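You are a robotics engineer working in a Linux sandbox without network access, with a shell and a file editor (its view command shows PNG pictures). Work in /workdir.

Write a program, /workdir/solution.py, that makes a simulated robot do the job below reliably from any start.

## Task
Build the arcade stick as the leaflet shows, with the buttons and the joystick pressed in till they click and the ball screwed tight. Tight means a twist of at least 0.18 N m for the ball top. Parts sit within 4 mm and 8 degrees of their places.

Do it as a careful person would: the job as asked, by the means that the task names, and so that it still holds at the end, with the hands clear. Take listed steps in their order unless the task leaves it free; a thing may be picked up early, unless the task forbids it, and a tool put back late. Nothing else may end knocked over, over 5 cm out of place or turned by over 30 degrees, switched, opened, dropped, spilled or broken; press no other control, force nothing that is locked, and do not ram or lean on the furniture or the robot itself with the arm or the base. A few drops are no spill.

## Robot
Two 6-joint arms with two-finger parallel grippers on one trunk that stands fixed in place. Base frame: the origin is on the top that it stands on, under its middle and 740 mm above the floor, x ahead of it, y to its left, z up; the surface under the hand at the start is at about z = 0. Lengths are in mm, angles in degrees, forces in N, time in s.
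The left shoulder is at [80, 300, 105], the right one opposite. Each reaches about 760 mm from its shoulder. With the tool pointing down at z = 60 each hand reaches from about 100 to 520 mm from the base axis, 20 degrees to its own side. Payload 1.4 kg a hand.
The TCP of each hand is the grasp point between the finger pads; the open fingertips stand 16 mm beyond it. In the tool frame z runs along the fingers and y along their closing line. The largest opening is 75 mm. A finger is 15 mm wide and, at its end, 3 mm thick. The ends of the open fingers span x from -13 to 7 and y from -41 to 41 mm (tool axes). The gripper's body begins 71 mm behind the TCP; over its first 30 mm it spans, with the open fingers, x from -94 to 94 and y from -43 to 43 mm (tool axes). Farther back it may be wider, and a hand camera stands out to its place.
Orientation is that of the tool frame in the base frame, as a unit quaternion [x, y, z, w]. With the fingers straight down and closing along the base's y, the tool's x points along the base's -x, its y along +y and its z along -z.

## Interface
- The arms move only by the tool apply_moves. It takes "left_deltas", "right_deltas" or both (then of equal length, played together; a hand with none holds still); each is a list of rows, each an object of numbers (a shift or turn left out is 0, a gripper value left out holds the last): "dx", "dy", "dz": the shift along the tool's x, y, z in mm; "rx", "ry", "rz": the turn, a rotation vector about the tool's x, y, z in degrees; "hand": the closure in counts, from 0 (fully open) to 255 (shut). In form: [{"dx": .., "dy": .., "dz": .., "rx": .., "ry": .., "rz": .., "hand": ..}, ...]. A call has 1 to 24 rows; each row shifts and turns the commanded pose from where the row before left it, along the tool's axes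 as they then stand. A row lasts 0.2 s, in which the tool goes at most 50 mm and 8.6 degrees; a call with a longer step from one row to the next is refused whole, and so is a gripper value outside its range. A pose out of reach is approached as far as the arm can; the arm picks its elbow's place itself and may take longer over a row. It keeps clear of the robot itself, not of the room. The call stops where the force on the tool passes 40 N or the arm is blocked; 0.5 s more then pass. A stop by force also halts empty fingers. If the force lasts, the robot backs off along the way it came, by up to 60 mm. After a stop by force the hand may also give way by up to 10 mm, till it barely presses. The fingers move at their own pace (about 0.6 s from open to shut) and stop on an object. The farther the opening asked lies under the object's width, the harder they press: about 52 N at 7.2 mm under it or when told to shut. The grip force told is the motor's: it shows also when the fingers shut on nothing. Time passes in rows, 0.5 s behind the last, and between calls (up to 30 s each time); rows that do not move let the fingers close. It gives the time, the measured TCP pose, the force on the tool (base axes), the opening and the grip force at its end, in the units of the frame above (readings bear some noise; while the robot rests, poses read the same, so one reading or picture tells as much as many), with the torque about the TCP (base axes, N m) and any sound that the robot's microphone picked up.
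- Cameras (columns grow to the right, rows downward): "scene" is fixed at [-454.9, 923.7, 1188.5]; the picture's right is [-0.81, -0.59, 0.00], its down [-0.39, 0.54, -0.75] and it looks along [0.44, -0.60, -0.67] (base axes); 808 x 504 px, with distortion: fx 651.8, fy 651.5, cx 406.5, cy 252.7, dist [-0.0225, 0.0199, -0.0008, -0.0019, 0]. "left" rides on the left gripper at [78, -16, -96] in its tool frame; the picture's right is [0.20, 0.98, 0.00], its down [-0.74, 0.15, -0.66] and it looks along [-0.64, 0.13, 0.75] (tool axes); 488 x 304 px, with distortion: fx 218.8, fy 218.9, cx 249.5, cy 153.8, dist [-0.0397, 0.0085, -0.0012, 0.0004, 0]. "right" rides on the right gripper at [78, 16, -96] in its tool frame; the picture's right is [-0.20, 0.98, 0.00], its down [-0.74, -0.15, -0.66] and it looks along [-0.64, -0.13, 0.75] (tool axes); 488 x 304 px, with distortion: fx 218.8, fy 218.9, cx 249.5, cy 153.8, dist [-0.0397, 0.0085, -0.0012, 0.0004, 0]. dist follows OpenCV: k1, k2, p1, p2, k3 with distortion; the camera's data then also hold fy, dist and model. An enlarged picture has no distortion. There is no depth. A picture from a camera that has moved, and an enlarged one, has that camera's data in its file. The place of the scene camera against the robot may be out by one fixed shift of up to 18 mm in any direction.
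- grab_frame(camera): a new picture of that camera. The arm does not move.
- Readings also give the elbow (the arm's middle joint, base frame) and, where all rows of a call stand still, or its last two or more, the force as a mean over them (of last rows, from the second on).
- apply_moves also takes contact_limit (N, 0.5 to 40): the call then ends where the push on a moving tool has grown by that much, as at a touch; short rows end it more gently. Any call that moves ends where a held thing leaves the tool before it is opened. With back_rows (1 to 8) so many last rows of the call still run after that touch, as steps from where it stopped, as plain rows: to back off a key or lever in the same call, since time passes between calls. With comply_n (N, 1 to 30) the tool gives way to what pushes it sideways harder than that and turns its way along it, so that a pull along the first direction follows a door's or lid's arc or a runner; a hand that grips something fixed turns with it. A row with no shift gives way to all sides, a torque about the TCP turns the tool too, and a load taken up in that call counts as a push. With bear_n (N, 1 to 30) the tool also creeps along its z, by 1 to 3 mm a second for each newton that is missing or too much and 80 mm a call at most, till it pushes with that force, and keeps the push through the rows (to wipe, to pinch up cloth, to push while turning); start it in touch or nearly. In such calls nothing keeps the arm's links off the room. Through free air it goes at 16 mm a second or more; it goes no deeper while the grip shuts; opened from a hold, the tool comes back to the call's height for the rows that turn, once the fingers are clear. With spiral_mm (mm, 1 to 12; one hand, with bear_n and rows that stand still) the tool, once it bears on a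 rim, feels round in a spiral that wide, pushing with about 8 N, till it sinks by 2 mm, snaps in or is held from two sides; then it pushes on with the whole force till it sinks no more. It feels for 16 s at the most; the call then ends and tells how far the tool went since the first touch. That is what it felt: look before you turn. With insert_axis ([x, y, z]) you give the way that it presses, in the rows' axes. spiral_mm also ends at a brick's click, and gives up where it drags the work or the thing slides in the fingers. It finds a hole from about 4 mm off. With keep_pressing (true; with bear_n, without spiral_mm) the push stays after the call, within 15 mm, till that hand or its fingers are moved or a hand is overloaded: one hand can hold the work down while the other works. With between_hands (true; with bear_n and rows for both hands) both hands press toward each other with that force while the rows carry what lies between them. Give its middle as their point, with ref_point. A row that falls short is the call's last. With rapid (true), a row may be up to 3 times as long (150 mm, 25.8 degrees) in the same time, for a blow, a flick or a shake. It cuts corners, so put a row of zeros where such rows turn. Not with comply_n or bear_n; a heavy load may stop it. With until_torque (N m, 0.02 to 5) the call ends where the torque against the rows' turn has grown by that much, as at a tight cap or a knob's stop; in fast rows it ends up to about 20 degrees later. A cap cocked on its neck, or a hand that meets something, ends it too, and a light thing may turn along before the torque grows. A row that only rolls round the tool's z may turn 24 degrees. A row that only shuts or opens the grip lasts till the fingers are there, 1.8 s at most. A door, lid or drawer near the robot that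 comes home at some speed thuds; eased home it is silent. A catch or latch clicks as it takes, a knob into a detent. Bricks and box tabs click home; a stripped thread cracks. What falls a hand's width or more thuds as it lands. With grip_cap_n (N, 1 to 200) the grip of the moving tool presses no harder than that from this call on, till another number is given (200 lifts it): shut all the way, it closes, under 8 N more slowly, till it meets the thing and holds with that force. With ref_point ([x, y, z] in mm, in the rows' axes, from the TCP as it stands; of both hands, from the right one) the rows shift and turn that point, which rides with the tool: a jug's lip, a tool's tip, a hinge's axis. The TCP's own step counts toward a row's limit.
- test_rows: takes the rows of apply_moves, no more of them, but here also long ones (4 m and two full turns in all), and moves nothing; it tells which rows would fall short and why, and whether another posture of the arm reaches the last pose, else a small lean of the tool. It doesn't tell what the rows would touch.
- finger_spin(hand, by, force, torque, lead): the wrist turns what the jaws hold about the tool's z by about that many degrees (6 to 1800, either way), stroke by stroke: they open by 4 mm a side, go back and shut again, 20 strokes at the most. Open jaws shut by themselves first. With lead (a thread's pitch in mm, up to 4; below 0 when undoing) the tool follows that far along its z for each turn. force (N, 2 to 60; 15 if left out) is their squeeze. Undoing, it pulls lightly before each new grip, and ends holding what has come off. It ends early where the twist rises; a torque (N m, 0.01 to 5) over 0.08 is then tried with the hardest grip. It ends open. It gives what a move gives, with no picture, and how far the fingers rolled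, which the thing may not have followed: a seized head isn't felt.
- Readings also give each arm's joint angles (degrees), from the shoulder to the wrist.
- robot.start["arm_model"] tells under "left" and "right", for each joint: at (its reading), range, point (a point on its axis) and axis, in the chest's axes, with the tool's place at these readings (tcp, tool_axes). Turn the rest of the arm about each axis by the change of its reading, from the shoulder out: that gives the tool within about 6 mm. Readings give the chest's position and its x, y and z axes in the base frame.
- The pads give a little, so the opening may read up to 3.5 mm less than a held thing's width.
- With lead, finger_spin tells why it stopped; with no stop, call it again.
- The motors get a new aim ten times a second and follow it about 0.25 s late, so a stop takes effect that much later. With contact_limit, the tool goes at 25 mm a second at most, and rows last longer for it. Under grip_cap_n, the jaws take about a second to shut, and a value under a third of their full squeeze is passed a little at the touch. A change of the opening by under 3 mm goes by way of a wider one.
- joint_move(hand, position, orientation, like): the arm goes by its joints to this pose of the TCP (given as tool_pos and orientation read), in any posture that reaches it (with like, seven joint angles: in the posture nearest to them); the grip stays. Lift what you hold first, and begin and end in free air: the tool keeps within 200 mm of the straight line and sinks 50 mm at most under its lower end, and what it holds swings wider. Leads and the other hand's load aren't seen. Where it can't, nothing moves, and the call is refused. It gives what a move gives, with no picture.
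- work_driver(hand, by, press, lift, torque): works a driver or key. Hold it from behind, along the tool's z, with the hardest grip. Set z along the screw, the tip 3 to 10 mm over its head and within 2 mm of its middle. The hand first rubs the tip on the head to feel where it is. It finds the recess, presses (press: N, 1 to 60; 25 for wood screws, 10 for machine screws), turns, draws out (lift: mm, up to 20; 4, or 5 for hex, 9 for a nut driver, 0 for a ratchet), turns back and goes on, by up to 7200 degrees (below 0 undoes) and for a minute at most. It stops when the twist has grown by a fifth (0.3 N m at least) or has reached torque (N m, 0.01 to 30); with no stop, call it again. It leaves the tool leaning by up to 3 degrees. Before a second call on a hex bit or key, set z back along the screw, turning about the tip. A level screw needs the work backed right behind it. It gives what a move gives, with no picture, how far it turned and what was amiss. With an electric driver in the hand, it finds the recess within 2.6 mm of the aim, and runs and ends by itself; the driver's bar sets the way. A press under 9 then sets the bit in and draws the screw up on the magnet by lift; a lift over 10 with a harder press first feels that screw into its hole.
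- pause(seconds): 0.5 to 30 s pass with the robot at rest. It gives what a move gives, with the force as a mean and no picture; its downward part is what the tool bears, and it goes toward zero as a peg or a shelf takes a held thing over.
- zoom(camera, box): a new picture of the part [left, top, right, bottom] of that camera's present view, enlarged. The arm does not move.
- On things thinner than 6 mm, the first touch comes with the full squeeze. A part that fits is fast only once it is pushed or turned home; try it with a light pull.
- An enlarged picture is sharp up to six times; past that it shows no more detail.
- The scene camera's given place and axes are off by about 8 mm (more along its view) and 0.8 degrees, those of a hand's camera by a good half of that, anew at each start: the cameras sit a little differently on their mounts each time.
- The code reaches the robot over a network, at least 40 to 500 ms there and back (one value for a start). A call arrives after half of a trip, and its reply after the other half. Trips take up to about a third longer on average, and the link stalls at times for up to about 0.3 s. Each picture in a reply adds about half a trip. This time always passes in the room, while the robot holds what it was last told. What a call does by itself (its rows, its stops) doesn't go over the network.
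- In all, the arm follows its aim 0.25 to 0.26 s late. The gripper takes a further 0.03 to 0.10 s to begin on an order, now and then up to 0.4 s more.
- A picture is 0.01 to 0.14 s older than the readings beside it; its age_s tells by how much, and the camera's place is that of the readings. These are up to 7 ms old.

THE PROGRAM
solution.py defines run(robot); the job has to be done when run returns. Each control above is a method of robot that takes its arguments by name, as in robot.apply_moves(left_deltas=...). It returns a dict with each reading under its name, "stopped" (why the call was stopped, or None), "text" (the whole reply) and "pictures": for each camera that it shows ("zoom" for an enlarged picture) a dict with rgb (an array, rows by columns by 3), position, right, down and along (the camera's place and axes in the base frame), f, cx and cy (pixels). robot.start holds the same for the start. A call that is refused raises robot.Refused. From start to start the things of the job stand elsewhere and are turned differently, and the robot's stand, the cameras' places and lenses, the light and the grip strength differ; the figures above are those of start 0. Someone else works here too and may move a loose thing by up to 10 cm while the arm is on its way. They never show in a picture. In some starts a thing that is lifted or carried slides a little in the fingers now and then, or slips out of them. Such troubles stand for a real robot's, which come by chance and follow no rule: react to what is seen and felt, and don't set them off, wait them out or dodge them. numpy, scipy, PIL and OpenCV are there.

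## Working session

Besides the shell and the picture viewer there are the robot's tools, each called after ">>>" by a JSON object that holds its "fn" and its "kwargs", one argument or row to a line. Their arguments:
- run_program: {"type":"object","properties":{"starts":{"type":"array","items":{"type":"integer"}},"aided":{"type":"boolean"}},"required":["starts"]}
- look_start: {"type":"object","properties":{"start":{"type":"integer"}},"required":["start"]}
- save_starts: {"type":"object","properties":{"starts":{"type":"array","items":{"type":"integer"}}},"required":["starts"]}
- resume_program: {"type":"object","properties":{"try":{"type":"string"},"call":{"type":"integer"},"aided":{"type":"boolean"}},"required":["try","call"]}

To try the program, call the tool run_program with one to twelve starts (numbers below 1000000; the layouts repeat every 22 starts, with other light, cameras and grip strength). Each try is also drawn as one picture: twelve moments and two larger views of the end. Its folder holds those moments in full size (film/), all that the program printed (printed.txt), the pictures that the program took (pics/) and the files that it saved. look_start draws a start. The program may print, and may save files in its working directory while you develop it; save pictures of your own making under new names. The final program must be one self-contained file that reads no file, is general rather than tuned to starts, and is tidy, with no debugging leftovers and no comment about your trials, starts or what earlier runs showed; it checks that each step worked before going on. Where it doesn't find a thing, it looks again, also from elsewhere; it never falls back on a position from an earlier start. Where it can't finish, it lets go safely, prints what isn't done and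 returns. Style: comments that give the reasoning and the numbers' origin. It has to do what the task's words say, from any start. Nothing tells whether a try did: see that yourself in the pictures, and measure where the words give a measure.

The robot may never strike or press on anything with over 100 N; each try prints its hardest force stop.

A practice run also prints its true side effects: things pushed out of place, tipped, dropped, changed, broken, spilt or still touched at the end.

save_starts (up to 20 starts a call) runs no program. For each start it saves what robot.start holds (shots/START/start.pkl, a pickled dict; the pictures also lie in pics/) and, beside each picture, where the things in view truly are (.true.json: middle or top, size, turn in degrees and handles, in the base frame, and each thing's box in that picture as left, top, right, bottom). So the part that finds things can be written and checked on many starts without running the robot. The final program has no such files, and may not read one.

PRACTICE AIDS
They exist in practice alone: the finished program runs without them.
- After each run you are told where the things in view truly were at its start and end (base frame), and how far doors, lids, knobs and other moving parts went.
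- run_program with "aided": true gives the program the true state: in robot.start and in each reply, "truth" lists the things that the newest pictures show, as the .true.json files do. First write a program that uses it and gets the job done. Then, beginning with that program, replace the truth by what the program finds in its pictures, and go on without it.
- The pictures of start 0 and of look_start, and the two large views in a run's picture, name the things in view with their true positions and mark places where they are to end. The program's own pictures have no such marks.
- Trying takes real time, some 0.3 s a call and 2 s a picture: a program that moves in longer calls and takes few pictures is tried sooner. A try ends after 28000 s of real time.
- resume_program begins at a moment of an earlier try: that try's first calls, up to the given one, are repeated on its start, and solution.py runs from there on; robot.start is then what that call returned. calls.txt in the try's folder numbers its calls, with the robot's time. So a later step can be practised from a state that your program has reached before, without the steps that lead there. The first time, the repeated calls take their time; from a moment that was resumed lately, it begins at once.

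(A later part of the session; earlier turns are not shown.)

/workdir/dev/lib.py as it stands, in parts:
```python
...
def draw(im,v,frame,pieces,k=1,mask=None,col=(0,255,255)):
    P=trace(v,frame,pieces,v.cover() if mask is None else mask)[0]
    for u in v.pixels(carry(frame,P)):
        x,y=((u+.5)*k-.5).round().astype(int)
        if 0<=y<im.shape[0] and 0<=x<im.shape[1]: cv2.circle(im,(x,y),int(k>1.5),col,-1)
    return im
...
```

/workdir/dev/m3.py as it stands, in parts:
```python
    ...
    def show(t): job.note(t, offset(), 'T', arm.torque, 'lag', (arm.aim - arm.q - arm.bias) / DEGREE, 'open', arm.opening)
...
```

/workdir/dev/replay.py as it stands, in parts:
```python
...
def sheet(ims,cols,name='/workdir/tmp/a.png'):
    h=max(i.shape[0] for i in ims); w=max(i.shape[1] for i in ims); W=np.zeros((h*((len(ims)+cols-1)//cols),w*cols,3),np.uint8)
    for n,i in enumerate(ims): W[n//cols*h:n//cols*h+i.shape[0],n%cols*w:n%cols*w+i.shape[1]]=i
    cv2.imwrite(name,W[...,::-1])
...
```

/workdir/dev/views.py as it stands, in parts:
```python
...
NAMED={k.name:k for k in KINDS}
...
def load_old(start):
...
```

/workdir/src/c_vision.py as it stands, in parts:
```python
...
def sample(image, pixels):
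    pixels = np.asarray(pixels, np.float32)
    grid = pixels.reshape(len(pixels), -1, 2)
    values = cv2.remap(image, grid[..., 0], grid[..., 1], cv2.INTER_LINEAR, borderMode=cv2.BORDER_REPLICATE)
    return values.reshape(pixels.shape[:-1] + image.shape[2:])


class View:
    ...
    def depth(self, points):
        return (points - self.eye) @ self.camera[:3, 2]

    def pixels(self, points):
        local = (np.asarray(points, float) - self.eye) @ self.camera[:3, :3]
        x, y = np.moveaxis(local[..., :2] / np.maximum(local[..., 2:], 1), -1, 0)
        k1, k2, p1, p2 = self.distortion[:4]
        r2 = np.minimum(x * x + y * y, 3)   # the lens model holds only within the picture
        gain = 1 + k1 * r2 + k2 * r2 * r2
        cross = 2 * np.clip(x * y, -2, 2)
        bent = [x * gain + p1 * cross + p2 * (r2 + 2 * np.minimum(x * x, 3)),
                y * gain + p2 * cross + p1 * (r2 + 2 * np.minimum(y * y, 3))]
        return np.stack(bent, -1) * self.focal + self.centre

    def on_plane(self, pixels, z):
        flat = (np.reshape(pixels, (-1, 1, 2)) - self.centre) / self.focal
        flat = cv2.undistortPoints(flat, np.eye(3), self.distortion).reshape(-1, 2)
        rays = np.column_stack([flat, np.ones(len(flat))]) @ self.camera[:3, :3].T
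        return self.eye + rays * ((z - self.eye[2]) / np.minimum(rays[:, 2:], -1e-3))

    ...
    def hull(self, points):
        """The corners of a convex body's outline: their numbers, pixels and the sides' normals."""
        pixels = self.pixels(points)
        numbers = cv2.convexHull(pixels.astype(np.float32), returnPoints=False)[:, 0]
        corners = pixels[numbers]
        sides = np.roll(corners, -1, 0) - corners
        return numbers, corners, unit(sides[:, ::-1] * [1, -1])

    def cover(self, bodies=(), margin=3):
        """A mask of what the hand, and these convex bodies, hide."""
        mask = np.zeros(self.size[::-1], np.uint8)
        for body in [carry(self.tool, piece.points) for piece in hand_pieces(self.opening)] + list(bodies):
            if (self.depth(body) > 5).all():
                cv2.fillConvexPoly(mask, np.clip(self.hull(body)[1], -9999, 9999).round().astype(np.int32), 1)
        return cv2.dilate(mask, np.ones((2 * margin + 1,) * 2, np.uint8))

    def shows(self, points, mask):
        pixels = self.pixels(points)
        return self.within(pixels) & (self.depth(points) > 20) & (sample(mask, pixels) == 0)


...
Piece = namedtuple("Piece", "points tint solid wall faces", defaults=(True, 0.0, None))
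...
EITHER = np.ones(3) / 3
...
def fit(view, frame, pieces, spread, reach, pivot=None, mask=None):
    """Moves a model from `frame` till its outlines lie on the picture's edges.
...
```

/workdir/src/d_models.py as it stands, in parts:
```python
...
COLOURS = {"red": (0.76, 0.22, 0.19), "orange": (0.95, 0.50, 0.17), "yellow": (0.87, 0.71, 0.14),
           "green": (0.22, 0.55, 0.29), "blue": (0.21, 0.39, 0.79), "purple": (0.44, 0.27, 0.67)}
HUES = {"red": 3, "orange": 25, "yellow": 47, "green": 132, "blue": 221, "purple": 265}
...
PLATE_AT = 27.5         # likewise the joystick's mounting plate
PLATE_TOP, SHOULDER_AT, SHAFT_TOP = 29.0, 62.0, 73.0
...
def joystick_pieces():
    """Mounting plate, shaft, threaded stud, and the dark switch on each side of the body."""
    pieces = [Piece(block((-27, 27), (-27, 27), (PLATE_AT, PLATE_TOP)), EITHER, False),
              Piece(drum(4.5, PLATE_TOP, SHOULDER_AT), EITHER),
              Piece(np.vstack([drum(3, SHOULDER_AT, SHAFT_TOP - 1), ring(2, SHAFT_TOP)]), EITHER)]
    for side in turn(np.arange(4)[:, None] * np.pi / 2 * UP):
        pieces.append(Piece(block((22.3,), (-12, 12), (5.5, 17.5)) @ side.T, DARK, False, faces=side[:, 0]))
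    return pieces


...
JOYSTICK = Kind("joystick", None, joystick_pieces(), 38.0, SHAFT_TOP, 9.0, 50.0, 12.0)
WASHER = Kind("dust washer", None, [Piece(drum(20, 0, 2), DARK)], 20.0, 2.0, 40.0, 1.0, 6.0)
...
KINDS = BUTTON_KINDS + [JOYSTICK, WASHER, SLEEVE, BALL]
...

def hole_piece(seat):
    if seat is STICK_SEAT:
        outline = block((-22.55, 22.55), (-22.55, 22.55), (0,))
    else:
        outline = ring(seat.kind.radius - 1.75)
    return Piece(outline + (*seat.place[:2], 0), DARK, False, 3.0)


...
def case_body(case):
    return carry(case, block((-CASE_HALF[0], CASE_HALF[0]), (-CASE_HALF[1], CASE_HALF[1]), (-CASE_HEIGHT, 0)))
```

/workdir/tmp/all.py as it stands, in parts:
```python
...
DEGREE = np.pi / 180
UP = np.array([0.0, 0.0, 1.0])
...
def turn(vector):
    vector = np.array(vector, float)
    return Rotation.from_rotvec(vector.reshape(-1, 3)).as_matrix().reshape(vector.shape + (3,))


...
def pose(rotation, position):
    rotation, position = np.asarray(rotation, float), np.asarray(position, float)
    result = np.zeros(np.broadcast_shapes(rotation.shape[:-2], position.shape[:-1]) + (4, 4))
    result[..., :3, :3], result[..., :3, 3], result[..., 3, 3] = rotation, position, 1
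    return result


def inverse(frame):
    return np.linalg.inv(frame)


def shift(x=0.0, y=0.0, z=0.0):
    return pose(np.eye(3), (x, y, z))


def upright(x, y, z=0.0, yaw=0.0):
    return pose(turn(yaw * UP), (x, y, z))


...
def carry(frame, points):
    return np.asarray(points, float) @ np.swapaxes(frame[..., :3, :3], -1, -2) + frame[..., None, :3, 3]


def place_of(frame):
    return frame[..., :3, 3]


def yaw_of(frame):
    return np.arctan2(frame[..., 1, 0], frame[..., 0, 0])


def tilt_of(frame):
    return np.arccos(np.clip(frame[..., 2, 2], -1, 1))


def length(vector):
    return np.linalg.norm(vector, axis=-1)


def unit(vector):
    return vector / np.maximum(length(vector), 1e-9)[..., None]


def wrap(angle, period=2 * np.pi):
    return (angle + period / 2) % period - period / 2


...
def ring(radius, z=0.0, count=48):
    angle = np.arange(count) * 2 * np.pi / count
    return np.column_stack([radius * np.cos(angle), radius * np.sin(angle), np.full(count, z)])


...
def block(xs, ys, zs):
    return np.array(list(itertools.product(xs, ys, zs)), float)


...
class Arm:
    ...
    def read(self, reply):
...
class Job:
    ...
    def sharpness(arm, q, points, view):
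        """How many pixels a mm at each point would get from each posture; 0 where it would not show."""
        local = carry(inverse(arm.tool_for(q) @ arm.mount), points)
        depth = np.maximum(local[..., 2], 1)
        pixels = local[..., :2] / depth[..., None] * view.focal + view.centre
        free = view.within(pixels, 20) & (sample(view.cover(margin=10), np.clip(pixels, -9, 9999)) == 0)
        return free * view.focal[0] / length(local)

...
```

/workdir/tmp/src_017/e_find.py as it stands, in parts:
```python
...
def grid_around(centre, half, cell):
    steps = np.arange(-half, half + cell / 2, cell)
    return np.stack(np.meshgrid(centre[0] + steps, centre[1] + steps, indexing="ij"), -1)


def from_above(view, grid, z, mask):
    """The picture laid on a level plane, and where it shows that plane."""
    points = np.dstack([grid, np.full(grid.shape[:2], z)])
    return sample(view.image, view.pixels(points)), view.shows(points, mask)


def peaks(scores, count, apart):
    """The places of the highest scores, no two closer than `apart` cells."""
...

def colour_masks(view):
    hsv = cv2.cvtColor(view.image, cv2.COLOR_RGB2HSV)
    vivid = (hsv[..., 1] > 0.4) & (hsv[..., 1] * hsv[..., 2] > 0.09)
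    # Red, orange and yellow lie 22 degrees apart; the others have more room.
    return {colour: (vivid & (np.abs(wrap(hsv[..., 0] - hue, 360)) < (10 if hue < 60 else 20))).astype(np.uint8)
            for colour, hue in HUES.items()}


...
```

```bash
cd /workdir; python3 - <<'E'
s=open('src/d_models.py').read()
s=s.replace('''    """Mounting plate, shaft, threaded stud, and the dark switch on each side of the body."""
    pieces = [Piece(block((-27, 27), (-27, 27), (PLATE_AT, PLATE_TOP)), EITHER, False),
''','''    """Mounting plate, body, shaft, threaded stud, and the dark switch on each side of the body."""
    pieces = [Piece(block((-27, 27), (-27, 27), (PLATE_AT, PLATE_TOP)), EITHER, False),
              Piece(block((-22.25, 22.25), (-22.25, 22.25), (0, PLATE_AT)), None, False),
''')
s=s.replace('''def hole_piece(seat):''','''def middle_of(kind, frame):
    return place_of(frame) + frame[..., :3, 2] * kind.height / 2


def resting(kind, middle, yaw=0.0, tilt=0.0):
    return pose(turn(yaw * UP) @ turn([0, tilt, 0]), middle) @ shift(z=-kind.height / 2)


def hole_piece(seat):''')
open('src/d_models.py','w').write(s)
s=open('src/c_vision.py').read()
s=s.replace('''    def pixels(self, points):''','''    def sharpness(self, points):
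        """Pixels per mm."""
        return self.focal[0] / length(points - self.eye)

    def pixels(self, points):''')
open('src/c_vision.py','w').write(s)
s=open('src/e_find.py').read()
a=s.index('def colour_masks')
s=s[:a]+'''def colour_mask(view, colour):
    hue, saturation, value = cv2.split(cv2.cvtColor(view.image, cv2.COLOR_RGB2HSV))
    # Red, orange and yellow lie 22 degrees apart; the others have more room.
    near = np.abs(wrap(hue - HUES[colour], 360)) < (10 if HUES[colour] < 60 else 20)
    return (near & (saturation > 0.4) & (saturation * value > 0.09)).astype(np.uint8)


def silhouette(view, frame, pieces):
    mask = np.zeros(view.size[::-1], np.uint8)
    for piece in pieces:
        corners = np.clip(view.hull(carry(frame, piece.points))[1], -9999, 9999)
        cv2.fillConvexPoly(mask, (corners * 8).round().astype(np.int32), 1, shift=3)
    return mask


def shown_share(view, frame, pieces, mask):
    points = carry(frame, np.vstack([piece.points for piece in pieces]))
    return view.shows(points, mask).mean()


def refit(view, kind, frame, mask, off=8.0):
    """Fits a resting part that may be so far off.

    Its height and tilt are kept, since what it rests on tells them better than a picture does.
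    """
    middle = middle_of(kind, frame)
    turning = 8 * DEGREE if kind is JOYSTICK or abs(frame[2, 2]) < 0.9 else 1e-4
    found = fit(view, frame, kind.pieces, [off, off, 1.5, 0.5 * DEGREE, 0.5 * DEGREE, turning],
                max(2.0, 0.9 * off * view.sharpness(middle)), shift(*middle), mask)
    ray = middle_of(kind, found.pose) - view.eye
    spot = view.eye + ray * (middle[2] - view.eye[2]) / ray[2]
    return found._replace(pose=upright(*spot, yaw_of(found.pose @ inverse(frame))) @ shift(*-middle) @ frame)


def explain_blob(view, blob, centre, kinds, floor, mask):
    """Which of these parts, resting how, a patch of colour is: (kind, pose) or None."""
    def overlap(kind, frame):
        shape = silhouette(view, frame, kind.pieces) & (1 - mask)
        return np.count_nonzero(shape & blob) / max(np.count_nonzero(shape | blob), 1)

    def judge(kind, guess):
        found = refit(view, kind, guess, mask)
        share = overlap(kind, found.pose)
        good = share > 0.72 and found.support > 0.7 and shown_share(view, found.pose, kind.pieces, mask) > 0.7
        return good * (2 * share + found.support), kind, found.pose

    options = [judge(kind, resting(kind, view.on_plane(centre, floor + kind.height / 2)[0])) for kind in kinds]
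    if max(option[0] for option in options) < 2.75:
        for kind in kinds:
            for tilt, height in kind.fallen:
                middle = view.on_plane(centre, floor + height)[0]
                guesses = [resting(kind, middle, yaw, tilt) for yaw in np.arange(12 if tilt < 3 else 1) * 30 * DEGREE]
                shares = np.array([overlap(kind, guess) for guess in guesses])
                # Parts mostly stand, so a fallen one has to fit clearly better.
                options += [(score - 0.15, *rest) for score, *rest in
                            (judge(kind, guesses[i]) for i in np.argsort(-shares)[:3] if shares[i] > 0.6)]
    score, kind, frame = max(options, key=lambda option: option[0])
    return (kind, frame) if score > 0 else None


def find_coloured(view, floor, mask):
    """The coloured parts that rest at this height, as (kind, pose)."""
    found = []
    for colour in COLOURS:
        count, labels, stats, centres = cv2.connectedComponentsWithStats(colour_mask(view, colour) & (1 - mask))
        for label in range(1, count):
            scale = view.focal[0] / max(view.depth(view.on_plane(centres[label], floor + 16)[0]), 1)
            # From the sleeve seen end on to twice a button, in square mm.
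            if scale > 0.35 and 150 < stats[label, cv2.CC_STAT_AREA] / scale ** 2 < 2400:
                blob = cv2.morphologyEx((labels == label).astype(np.uint8), cv2.MORPH_CLOSE, np.ones((5, 5), np.uint8))
                kinds = [kind for kind in KINDS if kind.colour == colour]
                found.append(explain_blob(view, blob, centres[label], kinds, floor, mask))
    return [each for each in found if each]


def find_outline(view, outlines, z, mask):
    """Where on a level plane edges run along one of these closed outlines: (place, its number).

    Only the edges' directions count, not which side is lighter: their angles are doubled.
    """
    cell, half = 2.5, 18
    grid = grid_around(view.eye[:2] + 150 * unit(view.camera[:2, 2]), 300, cell)
    image, seen = from_above(view, grid, z, mask)
    slope = np.einsum("kij,k->ij", np.gradient(image.mean(2)), [1, 1j])
    field = seen * slope ** 2 / (np.abs(slope) ** 2 + 0.008 ** 2)
    field = np.pad(np.dstack([field.real, field.imag]).astype(np.float32), ((half, half), (half, half), (0, 0)))
    scores = []
    for outline in outlines:
        points = outline[:, 0] + 1j * outline[:, 1]
        sides = np.roll(points, -1) - points
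        marks = points[:, None] + sides[:, None] * np.linspace(0.1, 0.9, 240 // len(points))
        pattern = np.zeros((2 * half + 1,) * 2, complex)
        cells = tuple((axis / cell).round().astype(int) + half for axis in (marks.real, marks.imag))
        np.add.at(pattern, cells, -(sides / np.abs(sides))[:, None] ** 2 / marks.size)
        scores.append(cv2.matchTemplate(field, np.dstack([pattern.real, pattern.imag]).astype(np.float32), cv2.TM_CCORR))
    scores = np.array(scores)
    # A lone corner scores a half.
    return [(grid[i, j], scores[:, i, j].argmax()) for i, j in peaks(scores.max(0), 3, 8) if scores[:, i, j].max() > 0.5]


def surface(view, frame, points, mask):
    """The colours at these points of a part, where they show."""
    points = carry(frame, points)
    return sample(view.image, view.pixels(points))[view.shows(points, mask)]


def is_joystick(view, found, mask):
    """Its plate is evenly grey; the few points behind the shaft are left out."""
    plate = surface(view, found.pose, np.vstack([ring(14, PLATE_TOP), ring(22, PLATE_TOP)]), mask)
    if found.support < 0.72 or len(plate) < 70:
        return False
    low, high = np.percentile(plate.mean(1), [15, 85])
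    return low > 0.2 and high < 1.25 * low and np.median(np.ptp(plate, axis=1)) < 0.12


def is_washer(view, found, mask):
    """It is a black ring on a lighter ground."""
    face, ground = (surface(view, found.pose, ring(radius, 2), mask) for radius in (13, 25))
    if found.support < 0.8 or len(face) < 36 or len(ground) < 24:
        return False
    return np.percentile(face.max(1), 90) < min(0.45, 0.7 * np.median(ground.max(1)))


def find_joysticks(view, floor, mask):
    yaws = np.arange(12) * 7.5 * DEGREE
    squares = [carry(upright(0, 0, 0, yaw), ring(27 * np.sqrt(2), 0, 8)[1::2]) for yaw in yaws]
    fits = [refit(view, JOYSTICK, upright(*spot, floor, yaws[number]), mask, 4)
            for spot, number in find_outline(view, squares, floor + PLATE_TOP, mask)]
    return [(JOYSTICK, found.pose) for found in fits if is_joystick(view, found, mask)]


def find_washers(view, floors, mask):
    """The washer's apparent size tells on which of these heights it lies."""
    washers = []
    for spot, _ in find_outline(view, [ring(20)], np.mean(floors) + 2, mask):
        guess = upright(*spot, np.mean(floors))
        free = fit(view, guess, WASHER.pieces, [15, 15, 15, 0.5 * DEGREE, 0.5 * DEGREE, 1e-4], 4, mask=mask).pose
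        floor = min(floors, key=lambda z: abs(z - free[2, 3]))
        found = refit(view, WASHER, upright(*view.on_plane(view.pixels(place_of(free)), floor)[0]), mask, 2)
        if abs(free[2, 3] - floor) < 15 and is_washer(view, found, mask):
            washers.append((WASHER, found.pose))
    return washers
'''
open('src/e_find.py','w').write(s)
E
cat > tmp/x.py <<'E'
exec(open('dev/views.py').read())
import collections
for start in (1,10,15):
    arms,views,case,truth=load_old(start); E=collections.defaultdict(list); tt=np.zeros(3); vis=collections.Counter(); Z=[]
    for n,v in enumerate(views):
        m=v.cover([case_body(case)]); F=[]
        for i,f in enumerate((lambda:find_coloured(v,0,m),lambda:find_joysticks(v,0,m),lambda:find_washers(v,(0,14),m))):
            t=time.time(); F+=f(); tt[i]+=time.time()-t
        for k,fr in truth:
            if shown_share(v,fr,k.pieces,m)>.9 and v.sharpness(place_of(fr))>.5:
                vis[k.name]+=1
                if any(kk is k and length(place_of(ff)-place_of(fr))<20 for kk,ff in F): vis[k.name+'+']+=1
        for k,fr in F:
            d=min([length(middle_of(k,fr)-middle_of(k,f)) for kk,f in truth if kk is k]+[999])
            if d>10 or tilt_of(fr)>.1: print('  odd',n,k.name,middle_of(k,fr).round(),round(tilt_of(fr)/DEGREE),round(d),'sharp %.2f'%v.sharpness(place_of(fr)))
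            else: E[k.name].append(d)
    print(start,tt/len(views),{k[:8]:(vis[k],vis[k+'+'],round(float(np.mean(E[k])),1) if E[k] else None) for k in NAMED})
E
time python3 tmp/x.py
```

```text
  odd 1 red button [ 474. -128.   16.] 85 3 sharp 0.67
  odd 2 ball top [ 475. -126.   16.] 0 468 sharp 0.57
  odd 3 red button [ 476. -127.   16.] 85 2 sharp 0.58
  odd 5 dust washer [273. 202.   1.] 0 23 sharp 0.51
  odd 7 orange button [142. -27.  13.] 85 2 sharp 0.78
  odd 9 purple button [488.  65.  13.] 85 3 sharp 0.59
  odd 19 orange button [141. -28.  13.] 85 2 sharp 0.71
  odd 25 ball top [475.  -7.  16.] 0 403 sharp 0.54
  odd 25 ball top [ 474. -127.   16.] 0 468 sharp 0.50
  odd 28 red button [117. 167.  16.] 85 399 sharp 0.46
  odd 31 yellow button [ 417. -354.   16.] 85 6 sharp 0.38
  odd 31 purple button [487.  64.  13.] 85 2 sharp 0.57
  odd 33 ball top [ 476. -128.   16.] 0 470 sharp 0.52
  odd 33 blue button [ 467. -270.   16.] 85 1 sharp 0.43
  odd 33 purple button [488.  64.  13.] 85 2 sharp 0.65
  odd 35 red button [476.  -9.  16.] 85 2 sharp 0.56
  odd 35 ball top [ 476. -127.   16.] 0 470 sharp 0.47
  odd 35 yellow button [ 415. -351.   16.] 85 10 sharp 0.37
  odd 35 blue button [ 466. -269.   16.] 85 2 sharp 0.40
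  odd 36 red button [476.  -8.  16.] 85 2 sharp 0.56
  odd 36 ball top [ 475. -126.   16.] 0 469 sharp 0.47
  odd 36 yellow button [ 417. -354.   16.] 85 6 sharp 0.36
  odd 36 blue button [ 466. -269.   16.] 85 2 sharp 0.40
  odd 38 blue button [ 465. -268.   16.] 85 3 sharp 0.38
  odd 39 purple button [486.  65.  13.] 85 2 sharp 0.50
  odd 42 shaft sleeve [ 907. -481.    8.] 90 797 sharp 0.24
  odd 44 purple button [488.  64.  13.] 85 2 sharp 0.62
  odd 47 shaft sleeve [ 502. -141.    8.] 90 304 sharp 0.45
  odd 48 shaft sleeve [ 505. -140.    8.] 90 307 sharp 0.44
  odd 51 shaft sleeve [ 201. -125.    8.] 90 12 sharp 0.67
  odd 51 shaft sleeve [ 501. -146.    8.] 90 304 sharp 0.47
  odd 52 shaft sleeve [ 201. -124.    8.] 90 12 sharp 0.67
  odd 52 shaft sleeve [ 500. -144.    8.] 90 302 sharp 0.47
  odd 52 yellow button [ 418. -350.   16.] 85 9 sharp 0.39
  odd 54 blue button [ 409. -247.   16.] 85 3 sharp 0.45
1 [0.18 0.11 0.03] {'red butt': (29, 28, 1.8), 'orange b': (8, 8, 1.0), 'yellow b': (14, 14, 1.9), 'green bu': (18, 9, 1.1), 'blue but': (7, 5, 2.0), 'purple b': (13, 2, 2.1), 'joystick': (13, 10, 1.4), 'dust was': (9, 9, 1.1), 'shaft sl': (23, 10, 1.1), 'ball top': (8, 8, 1.1)}
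  odd 6 red button [452. 382.  16.] 85 723 sharp 0.35
  odd 8 red button [477. 137.  16.] 85 485 sharp 0.58
  odd 13 yellow button [245. 155.  16.] 85 2 sharp 0.76
  odd 15 yellow button [ 474. -373.   16.] 85 3 sharp 0.39
  odd 19 red button [ 212. -341.   16.] 85 4 sharp 0.63
  odd 26 shaft sleeve [1023.   45.    8.] 90 574 sharp 0.24
  odd 29 ball top [ 375. -331.   16.] 0 482 sharp 0.51
  odd 30 yellow button [ 474. -368.   16.] 85 7 sharp 0.37
  odd 31 ball top [ 210. -342.   16.] 0 552 sharp 0.44
  odd 31 yellow button [ 472. -367.   16.] 85 9 sharp 0.38
  odd 33 blue button [ 400. -237.   16.] 85 2 sharp 0.49
  odd 34 yellow button [ 474. -370.   16.] 85 6 sharp 0.35
  odd 35 ball top [ 374. -335.   16.] 0 486 sharp 0.46
  odd 36 ball top [ 373. -335.   16.] 0 486 sharp 0.47
  odd 37 shaft sleeve [ 878. -384.    8.] 90 510 sharp 0.25
  odd 38 red button [ 211. -337.   16.] 85 8 sharp 0.51
  odd 38 ball top [ 372. -332.   16.] 0 484 sharp 0.45
  odd 38 blue button [ 397. -233.   16.] 85 4 sharp 0.50
  odd 40 ball top [ 210. -345.   16.] 0 555 sharp 0.44
  odd 43 ball top [ 375. -331.   16.] 0 481 sharp 0.49
  odd 43 yellow button [ 477. -363.   16.] 85 11 sharp 0.44
  odd 44 ball top [ 374. -332.   16.] 0 483 sharp 0.49
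  odd 45 ball top [ 210. -341.   16.] 0 552 sharp 0.48
  odd 45 yellow button [ 474. -375.   16.] 85 4 sharp 0.37
  odd 46 purple button [477. -20.  13.] 85 3 sharp 0.78
  odd 47 red button [ 211. -339.   16.] 85 6 sharp 0.46
  odd 47 red button [ 376. -333.   16.] 85 4 sharp 0.43
  odd 48 ball top [ 210. -341.   16.] 0 551 sharp 0.45
  odd 48 ball top [ 374. -333.   16.] 0 484 sharp 0.43
  odd 50 shaft sleeve [468. -94.   8.] 90 12 sharp 0.56
  odd 50 ball top [ 373. -335.   16.] 0 486 sharp 0.40
  odd 50 orange button [140. -84.  13.] 85 3 sharp 0.59
  odd 51 ball top [ 376. -336.   16.] 0 486 sharp 0.45
  odd 52 ball top [ 376. -330.   16.] 0 481 sharp 0.45
  odd 54 ball top [ 375. -333.   16.] 0 483 sharp 0.49
  odd 55 red button [ 375. -331.   16.] 85 6 sharp 0.46
  odd 55 yellow button [ 474. -369.   16.] 85 6 sharp 0.39
10 [0.17 0.1  0.02] {'red butt': (8, 8, 2.3), 'orange b': (16, 16, 2.0), 'yellow b': (7, 7, 2.0), 'green bu': (17, 7, 1.7), 'blue but': (17, 17, 1.9), 'purple b': (8, 3, 0.6), 'joystick': (6, 3, 2.0), 'dust was': (4, 4, 1.4), 'shaft sl': (3, 2, 2.6), 'ball top': (9, 8, 2.3)}
  odd 6 ball top [ 386. -268.   16.] 0 494 sharp 0.56
  odd 8 red button [334. 388.  16.] 85 515 sharp 0.38
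  odd 9 ball top [ 387. -268.   16.] 0 494 sharp 0.61
  odd 12 shaft sleeve [1031.   18.    8.] 90 903 sharp 0.25
  odd 13 ball top [ 386. -267.   16.] 0 493 sharp 0.53
  odd 14 ball top [ 385. -267.   16.] 0 493 sharp 0.50
  odd 15 ball top [ 385. -268.   16.] 0 494 sharp 0.50
  odd 15 orange button [427. 144.  13.] 85 4 sharp 0.53
  odd 17 orange button [425. 146.  13.] 85 3 sharp 0.67
  odd 19 blue button [ 490. -239.   16.] 85 2 sharp 0.55
  odd 21 shaft sleeve [126.  89.   8.] 90 14 sharp 0.59
  odd 23 yellow button [199.  99.  16.] 85 7 sharp 0.55
  odd 29 ball top [ 388. -267.   16.] 0 493 sharp 0.58
  odd 29 blue button [ 415. -392.   16.] 85 8 sharp 0.45
  odd 30 red button [ 389. -271.   16.] 85 2 sharp 0.46
  odd 33 blue button [ 493. -240.   16.] 85 2 sharp 0.43
  odd 34 shaft sleeve [ 400. -300.    8.] 90 465 sharp 0.40
  odd 34 blue button [ 492. -239.   16.] 85 1 sharp 0.42
  odd 37 dust washer [ 163. -215.    1.] 0 403 sharp 0.46
  odd 38 blue button [ 492. -237.   16.] 85 3 sharp 0.44
  odd 40 red button [ 195. -108.   16.] 85 2 sharp 0.73
  odd 41 shaft sleeve [690. 186.   8.] 90 570 sharp 0.41
  odd 43 red button [ 387. -267.   16.] 85 3 sharp 0.56
  odd 43 yellow button [ 263. -276.   16.] 85 3 sharp 0.54
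  odd 43 purple button [465. -85.  13.] 85 2 sharp 0.81
  odd 44 red button [ 386. -268.   16.] 85 3 sharp 0.56
  odd 44 purple button [464. -85.  13.] 85 3 sharp 0.83
  odd 50 purple button [466. -87.  13.] 85 2 sharp 0.61
  odd 51 blue button [ 418. -398.   16.] 85 3 sharp 0.40
  odd 53 ball top [ 388. -269.   16.] 0 494 sharp 0.43
  odd 55 shaft sleeve [ 404. -301.    8.] 90 467 sharp 0.47
  odd 56 shaft sleeve [ 404. -300.    8.] 90 467 sharp 0.46
  odd 57 shaft sleeve [ 397. -300.    8.] 90 463 sharp 0.39
  odd 57 blue button [ 488. -236.   16.] 85 5 sharp 0.40
15 [0.18 0.1  0.02] {'red butt': (37, 33, 1.9), 'orange b': (11, 10, 2.0), 'yellow b': (32, 31, 1.5), 'green bu': (15, 9, 1.7), 'blue but': (5, 4, 2.8), 'purple b': (6, 2, 2.0), 'joystick': (11, 5, 2.3), 'dust was': (2, 1, 1.9), 'shaft sl': (10, 5, 1.3), 'ball top': (6, 1, 6.1)}
real	0m54.921s
user	0m54.758s
sys	0m0.869s
```

```bash
cd /workdir; cat > tmp/y.py <<'E'
exec(open('dev/views.py').read())
ims=[]; rng=np.random.default_rng(1)
for start in (1,10,15):
    arms,views,case,truth=load_old(start); got=[]
    for n,v in enumerate(views):
        m=v.cover([case_body(case)])
        for k,fr in truth:
            if k.colour and shown_share(v,fr,k.pieces,m)>.9 and v.sharpness(place_of(fr))>.5:
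                f=refit(v,k,fr,m); cm=colour_mask(v,k.colour); sh=silhouette(v,f.pose,k.pieces)&(1-m)
                big=cv2.dilate(sh,np.ones((7,7),np.uint8)); b=cv2.morphologyEx(cm&big,cv2.MORPH_CLOSE,np.ones((5,5),np.uint8))
                ov=(b&sh).sum()/(b|sh).sum()
                if ov<.78 or f.support<.8: got.append((v,k,f,ov,cm,m))
    for i in rng.permutation(len(got))[:10]:
        v,k,f,ov,cm,m=got[i]; c=middle_of(k,f.pose); u=v.pixels(c).round().astype(int); h=22
        im=show(v,6); draw(im,v,f.pose,k.pieces,6,m)
        mk=cv2.resize(cm*255,None,fx=6,fy=6,interpolation=0); im[cv2.Canny(mk,50,100)>0]=255
        im=np.pad(im,((h*6,h*6),(h*6,h*6),(0,0)))[u[1]*6:u[1]*6+h*12,u[0]*6:u[0]*6+h*12].copy()
        cv2.putText(im,f'{v.sharpness(c):.2f} ov{ov:.2f} s{f.support:.2f}',(2,14),0,.55,(255,255,0),2); ims.append(im)
sheet(ims,6)
E
python3 tmp/y.py
```

```text
(no output)
```

View /workdir/tmp/a.png

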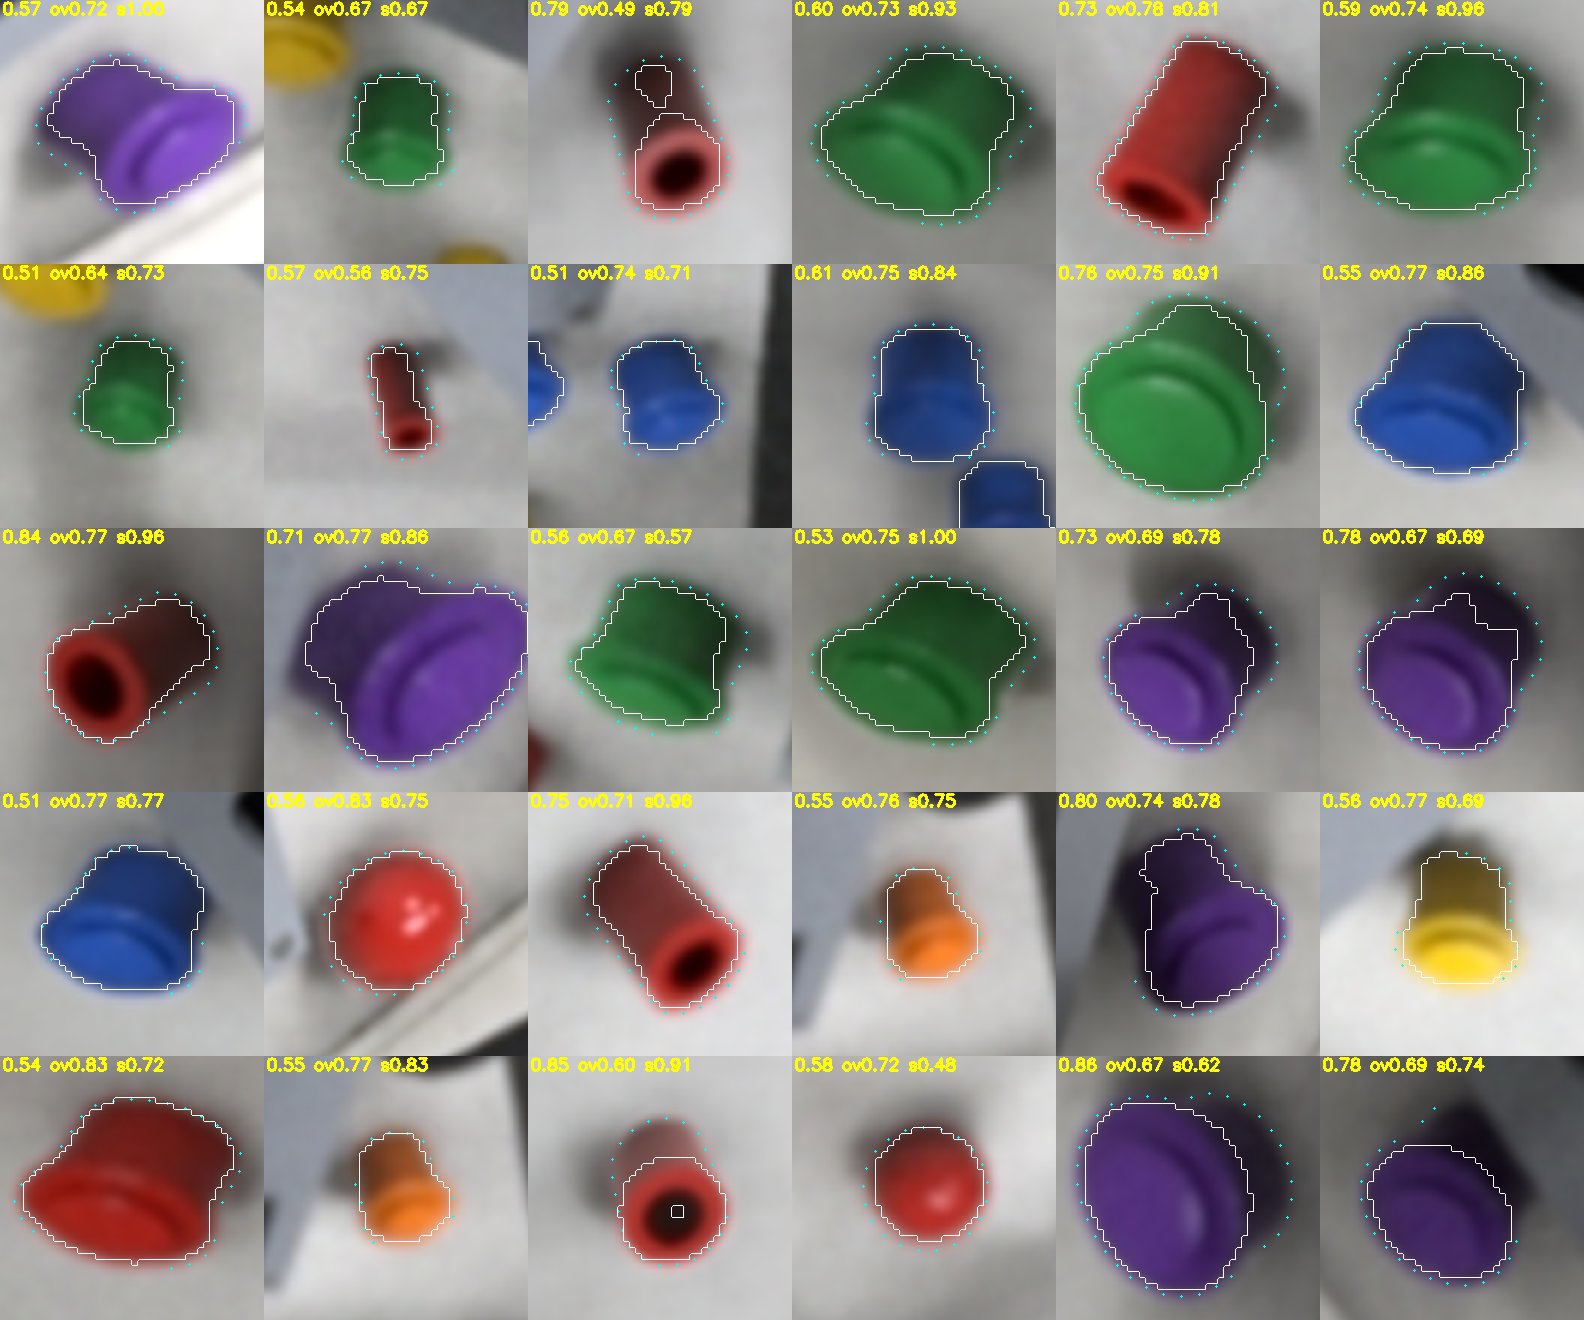

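```bash
cd /workdir; cat > tmp/y.py <<'E'
exec(open('dev/views.py').read())
import collections
data=[]
for start in (1,10,15):
    arms,views,case,truth=load_old(start)
    for n,v in enumerate(views):
        m=v.cover([case_body(case)])
        for k,fr in truth:
            if k.colour and shown_share(v,fr,k.pieces,m)>.9 and v.sharpness(place_of(fr))>.45:
                f=refit(v,k,fr,m,3); u=v.pixels(middle_of(k,f.pose)).round().astype(int)
                sl=np.s_[max(0,u[1]-45):u[1]+45,max(0,u[0]-45):u[0]+45]
                sh=silhouette(v,f.pose,k.pieces)&(1-m)
                data.append((k,cv2.cvtColor(v.image[sl],cv2.COLOR_RGB2HSV),sh[sl],m[sl]))
print(len(data))
for S,C,H,G in [(.4,.09,0,0),(.25,.04,5,3),(.2,.03,5,3),(.2,.03,10,3),(.15,.03,10,3),(.15,.02,10,3),(.2,.02,10,6),(.15,.02,10,6),(.15,.03,5,6),(.2,.03,5,99),(.2,.02,10,99),(.17,.025,10,99),(.12,.02,10,99)]:
    R=collections.defaultdict(list)
    for k,hsv,sh,m in data:
        h,s,v=cv2.split(hsv); d=np.abs(wrap(h-HUES[k.colour],360)); w=10 if HUES[k.colour]<60 else 20
        core=((d<w)&(s>.4)&(s*v>.09)).astype(np.uint8)&(1-m)
        weak=((d<w+H)&(s>S)&(s*v>C)).astype(np.uint8)&(1-m)
        if G<99: weak&=cv2.dilate(core,np.ones((2*G+1,)*2,np.uint8))
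        n,lab=cv2.connectedComponents(weak); 
        if not (lab*core*sh).any(): R[k.name].append(0); continue
        b=(lab==np.bincount((lab*core*sh).ravel())[1:].argmax()+1).astype(np.uint8)
        b=cv2.morphologyEx(b,cv2.MORPH_CLOSE,np.ones((5,5),np.uint8))
        R[k.name].append((b&sh).sum()/(b|sh).sum())
    print((S,C,H,G),' '.join('%s %.2f/%.2f'%(k[:4],np.median(r),np.percentile(r,10)) for k,r in sorted(R.items())))
E
python3 tmp/y.py
```

```text
402
(0.4, 0.09, 0, 0) ball 0.75/0.67 blue 0.81/0.53 gree 0.69/0.62 oran 0.87/0.78 purp 0.68/0.61 red  0.85/0.77 shaf 0.72/0.61 yell 0.88/0.83
(0.25, 0.04, 5, 3) ball 0.88/0.83 blue 0.90/0.53 gree 0.81/0.76 oran 0.95/0.89 purp 0.83/0.77 red  0.93/0.89 shaf 0.86/0.77 yell 0.95/0.91
(0.2, 0.03, 5, 3) ball 0.90/0.87 blue 0.93/0.54 gree 0.85/0.82 oran 0.96/0.92 purp 0.87/0.83 red  0.95/0.91 shaf 0.90/0.83 yell 0.95/0.92
(0.2, 0.03, 10, 3) ball 0.90/0.87 blue 0.93/0.54 gree 0.85/0.82 oran 0.96/0.92 purp 0.87/0.83 red  0.95/0.91 shaf 0.90/0.83 yell 0.95/0.92
(0.15, 0.03, 10, 3) ball 0.91/0.87 blue 0.93/0.54 gree 0.90/0.86 oran 0.94/0.91 purp 0.92/0.87 red  0.94/0.90 shaf 0.93/0.87 yell 0.93/0.87
(0.15, 0.02, 10, 3) ball 0.91/0.87 blue 0.93/0.54 gree 0.90/0.86 oran 0.94/0.91 purp 0.92/0.87 red  0.94/0.90 shaf 0.93/0.87 yell 0.93/0.87
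(0.2, 0.02, 10, 6) ball 0.90/0.87 blue 0.93/0.54 gree 0.85/0.82 oran 0.96/0.92 purp 0.87/0.84 red  0.95/0.91 shaf 0.91/0.83 yell 0.95/0.92
(0.15, 0.02, 10, 6) ball 0.91/0.87 blue 0.93/0.54 gree 0.90/0.86 oran 0.94/0.91 purp 0.92/0.88 red  0.95/0.90 shaf 0.93/0.90 yell 0.93/0.87
(0.15, 0.03, 5, 6) ball 0.91/0.87 blue 0.93/0.54 gree 0.90/0.86 oran 0.94/0.91 purp 0.92/0.88 red  0.95/0.90 shaf 0.93/0.90 yell 0.93/0.87
(0.2, 0.03, 5, 99) ball 0.90/0.87 blue 0.93/0.54 gree 0.85/0.82 oran 0.96/0.92 purp 0.87/0.84 red  0.95/0.91 shaf 0.91/0.83 yell 0.95/0.92
(0.2, 0.02, 10, 99) ball 0.90/0.87 blue 0.93/0.54 gree 0.85/0.82 oran 0.96/0.92 purp 0.87/0.84 red  0.95/0.91 shaf 0.91/0.83 yell 0.95/0.92
(0.17, 0.025, 10, 99) ball 0.91/0.87 blue 0.93/0.54 gree 0.88/0.85 oran 0.95/0.92 purp 0.90/0.86 red  0.95/0.91 shaf 0.92/0.88 yell 0.94/0.89
(0.12, 0.02, 10, 99) ball 0.90/0.87 blue 0.93/0.53 gree 0.93/0.90 oran 0.92/0.88 purp 0.94/0.90 red  0.92/0.87 shaf 0.93/0.89 yell 0.90/0.83
```

```bash
cd /workdir; python3 - <<'E'
s=open('src/e_find.py').read()
a=s.index('def colour_mask'); b=s.index('def silhouette')
s=s[:a]+'''def colour_mask(view, colour):
    """The pixels that clearly have this colour, and next to them the faint ones of rims and shaded sides."""
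    hue, saturation, value = cv2.split(cv2.cvtColor(view.image, cv2.COLOR_RGB2HSV))
    # Red, orange and yellow lie 22 degrees apart; the others have more room.
    off = np.abs(wrap(hue - HUES[colour], 360)) - (10 if HUES[colour] < 60 else 20)
    clear = (off < 0) & (saturation > 0.4) & (saturation * value > 0.09)
    own = np.ptp(COLOURS[colour]) / max(COLOURS[colour])
    faint = (off < 5) & (saturation > 0.22 * own) & (saturation * value > 0.025)
    return faint & cv2.dilate(clear.astype(np.uint8), np.ones((11, 11), np.uint8))


'''+s[b:]
s=s.replace("def explain_blob(view, blob, centre, kinds, floor, mask):","def explain_blob(view, blob, centre, kinds, tumbled, floor, mask):")
s=s.replace('''    if max(option[0] for option in options) < 2.75:
        for kind in kinds:
''','''    if max(option[0] for option in options) < 2.8:
        for kind in tumbled.intersection(kinds):
''')
s=s.replace("good = share > 0.72 and found.support > 0.7","good = share > 0.78 and found.support > 0.6")
s=s.replace("(score - 0.15, *rest)","(score - 0.1, *rest)").replace("good * (2 * share + found.support)","good * (2.4 * share + 0.6 * found.support)")
s=s.replace('''def find_coloured(view, floor, mask):
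    """The coloured parts that rest at this height, as (kind, pose)."""''','''def find_coloured(view, tumbled, floor, mask):
    """The coloured parts that rest at this height, as (kind, pose); the `tumbled` kinds may have fallen over."""''')
s=s.replace("explain_blob(view, blob, centres[label], kinds, floor, mask)","explain_blob(view, blob, centres[label], kinds, tumbled, floor, mask)")
s=s.replace("if scale > 0.35 and 150","if scale > 0.4 and 150").replace("scale ** 2 < 2400","scale ** 2 < 4000").replace("From the sleeve seen end on to twice a button, in square mm.","In square mm: from the sleeve seen end on to a button that the picture's corner stretches.")
open('src/e_find.py','w').write(s)
E
sed -i 's/find_coloured(v,0,m)/find_coloured(v,set(KINDS) if len(sys.argv)>1 else set(),0,m)/' tmp/x.py; python3 tmp/x.py; python3 tmp/x.py 1 | grep -c odd;  python3 tmp/x.py 1 | grep -E "sharp (0.[6-9]|1)"
```

```text
  odd 1 shaft sleeve [ 476. -122.   16.] 0 277 sharp 0.67
  odd 3 ball top [ 477. -128.   16.] 0 471 sharp 0.57
  odd 5 dust washer [273. 202.   1.] 0 23 sharp 0.51
  odd 14 ball top [476.  -7.  16.] 0 405 sharp 0.61
  odd 14 ball top [ 476. -128.   16.] 0 471 sharp 0.60
  odd 25 ball top [475.  -7.  16.] 0 403 sharp 0.54
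  odd 25 ball top [ 474. -127.   16.] 0 468 sharp 0.50
  odd 33 ball top [ 476. -128.   16.] 0 470 sharp 0.52
  odd 33 blue button [ 473. -280.   15.] 0 11 sharp 0.42
  odd 35 ball top [ 476. -127.   16.] 0 470 sharp 0.47
  odd 36 ball top [ 475. -126.   16.] 0 469 sharp 0.47
1 [0.11 0.11 0.03] {'red butt': (29, 28, 1.8), 'orange b': (8, 8, 0.9), 'yellow b': (14, 14, 1.8), 'green bu': (18, 17, 1.5), 'blue but': (7, 3, 2.9), 'purple b': (13, 12, 1.8), 'joystick': (13, 10, 1.4), 'dust was': (9, 9, 1.1), 'shaft sl': (23, 23, 0.9), 'ball top': (8, 8, 1.4)}
  odd 29 ball top [ 376. -330.   16.] 0 481 sharp 0.51
  odd 30 ball top [ 374. -335.   16.] 0 486 sharp 0.42
  odd 36 ball top [ 373. -335.   16.] 0 487 sharp 0.47
  odd 39 ball top [ 209. -341.   16.] 0 551 sharp 0.45
  odd 48 ball top [ 374. -333.   16.] 0 484 sharp 0.43
  odd 50 ball top [ 373. -335.   16.] 0 487 sharp 0.40
  odd 51 ball top [ 376. -336.   16.] 0 486 sharp 0.45
10 [0.11 0.1  0.02] {'red butt': (8, 8, 2.3), 'orange b': (16, 16, 2.0), 'yellow b': (7, 7, 2.0), 'green bu': (17, 15, 2.3), 'blue but': (17, 17, 2.1), 'purple b': (8, 7, 1.7), 'joystick': (6, 3, 2.0), 'dust was': (4, 4, 1.4), 'shaft sl': (3, 3, 2.3), 'ball top': (9, 9, 2.3)}
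  odd 29 ball top [ 388. -267.   16.] 0 493 sharp 0.58
  odd 30 ball top [ 388. -271.   16.] 0 497 sharp 0.45
  odd 37 dust washer [ 163. -215.    1.] 0 403 sharp 0.46
  odd 43 ball top [ 387. -267.   16.] 0 492 sharp 0.55
  odd 44 ball top [ 386. -268.   16.] 0 494 sharp 0.55
  odd 46 ball top [ 385. -269.   16.] 0 495 sharp 0.51
  odd 53 ball top [ 387. -269.   16.] 0 494 sharp 0.43
15 [0.11 0.1  0.03] {'red butt': (37, 37, 1.8), 'orange b': (11, 11, 2.1), 'yellow b': (32, 32, 1.5), 'green bu': (15, 15, 1.9), 'blue but': (5, 5, 2.7), 'purple b': (6, 6, 2.3), 'joystick': (11, 5, 2.3), 'dust was': (2, 1, 1.9), 'shaft sl': (10, 10, 1.3), 'ball top': (6, 2, 3.7)}
120
  odd 1 shaft sleeve [ 476. -122.   16.] 0 277 sharp 0.67
  odd 7 orange button [142. -27.  13.] 85 2 sharp 0.78
  odd 14 ball top [476.  -7.  16.] 0 405 sharp 0.61
  odd 14 ball top [ 476. -128.   16.] 0 471 sharp 0.60
  odd 19 orange button [142. -28.  13.] 85 2 sharp 0.71
  odd 49 yellow button [ 260. -235.   16.] 85 6 sharp 0.70
  odd 13 yellow button [245. 154.  16.] 85 2 sharp 0.76
  odd 19 red button [ 212. -341.   16.] 85 4 sharp 0.63
  odd 20 purple button [477. -16.  13.] 85 3 sharp 0.70
  odd 20 shaft sleeve [125.  85.   8.] 90 12 sharp 0.61
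  odd 21 shaft sleeve [127.  89.   8.] 90 13 sharp 0.63
  odd 40 red button [ 195. -108.   16.] 85 2 sharp 0.73
  odd 42 yellow button [193. 103.  15.] 180 2 sharp 0.82
  odd 44 purple button [464. -86.  13.] 85 2 sharp 0.83
```

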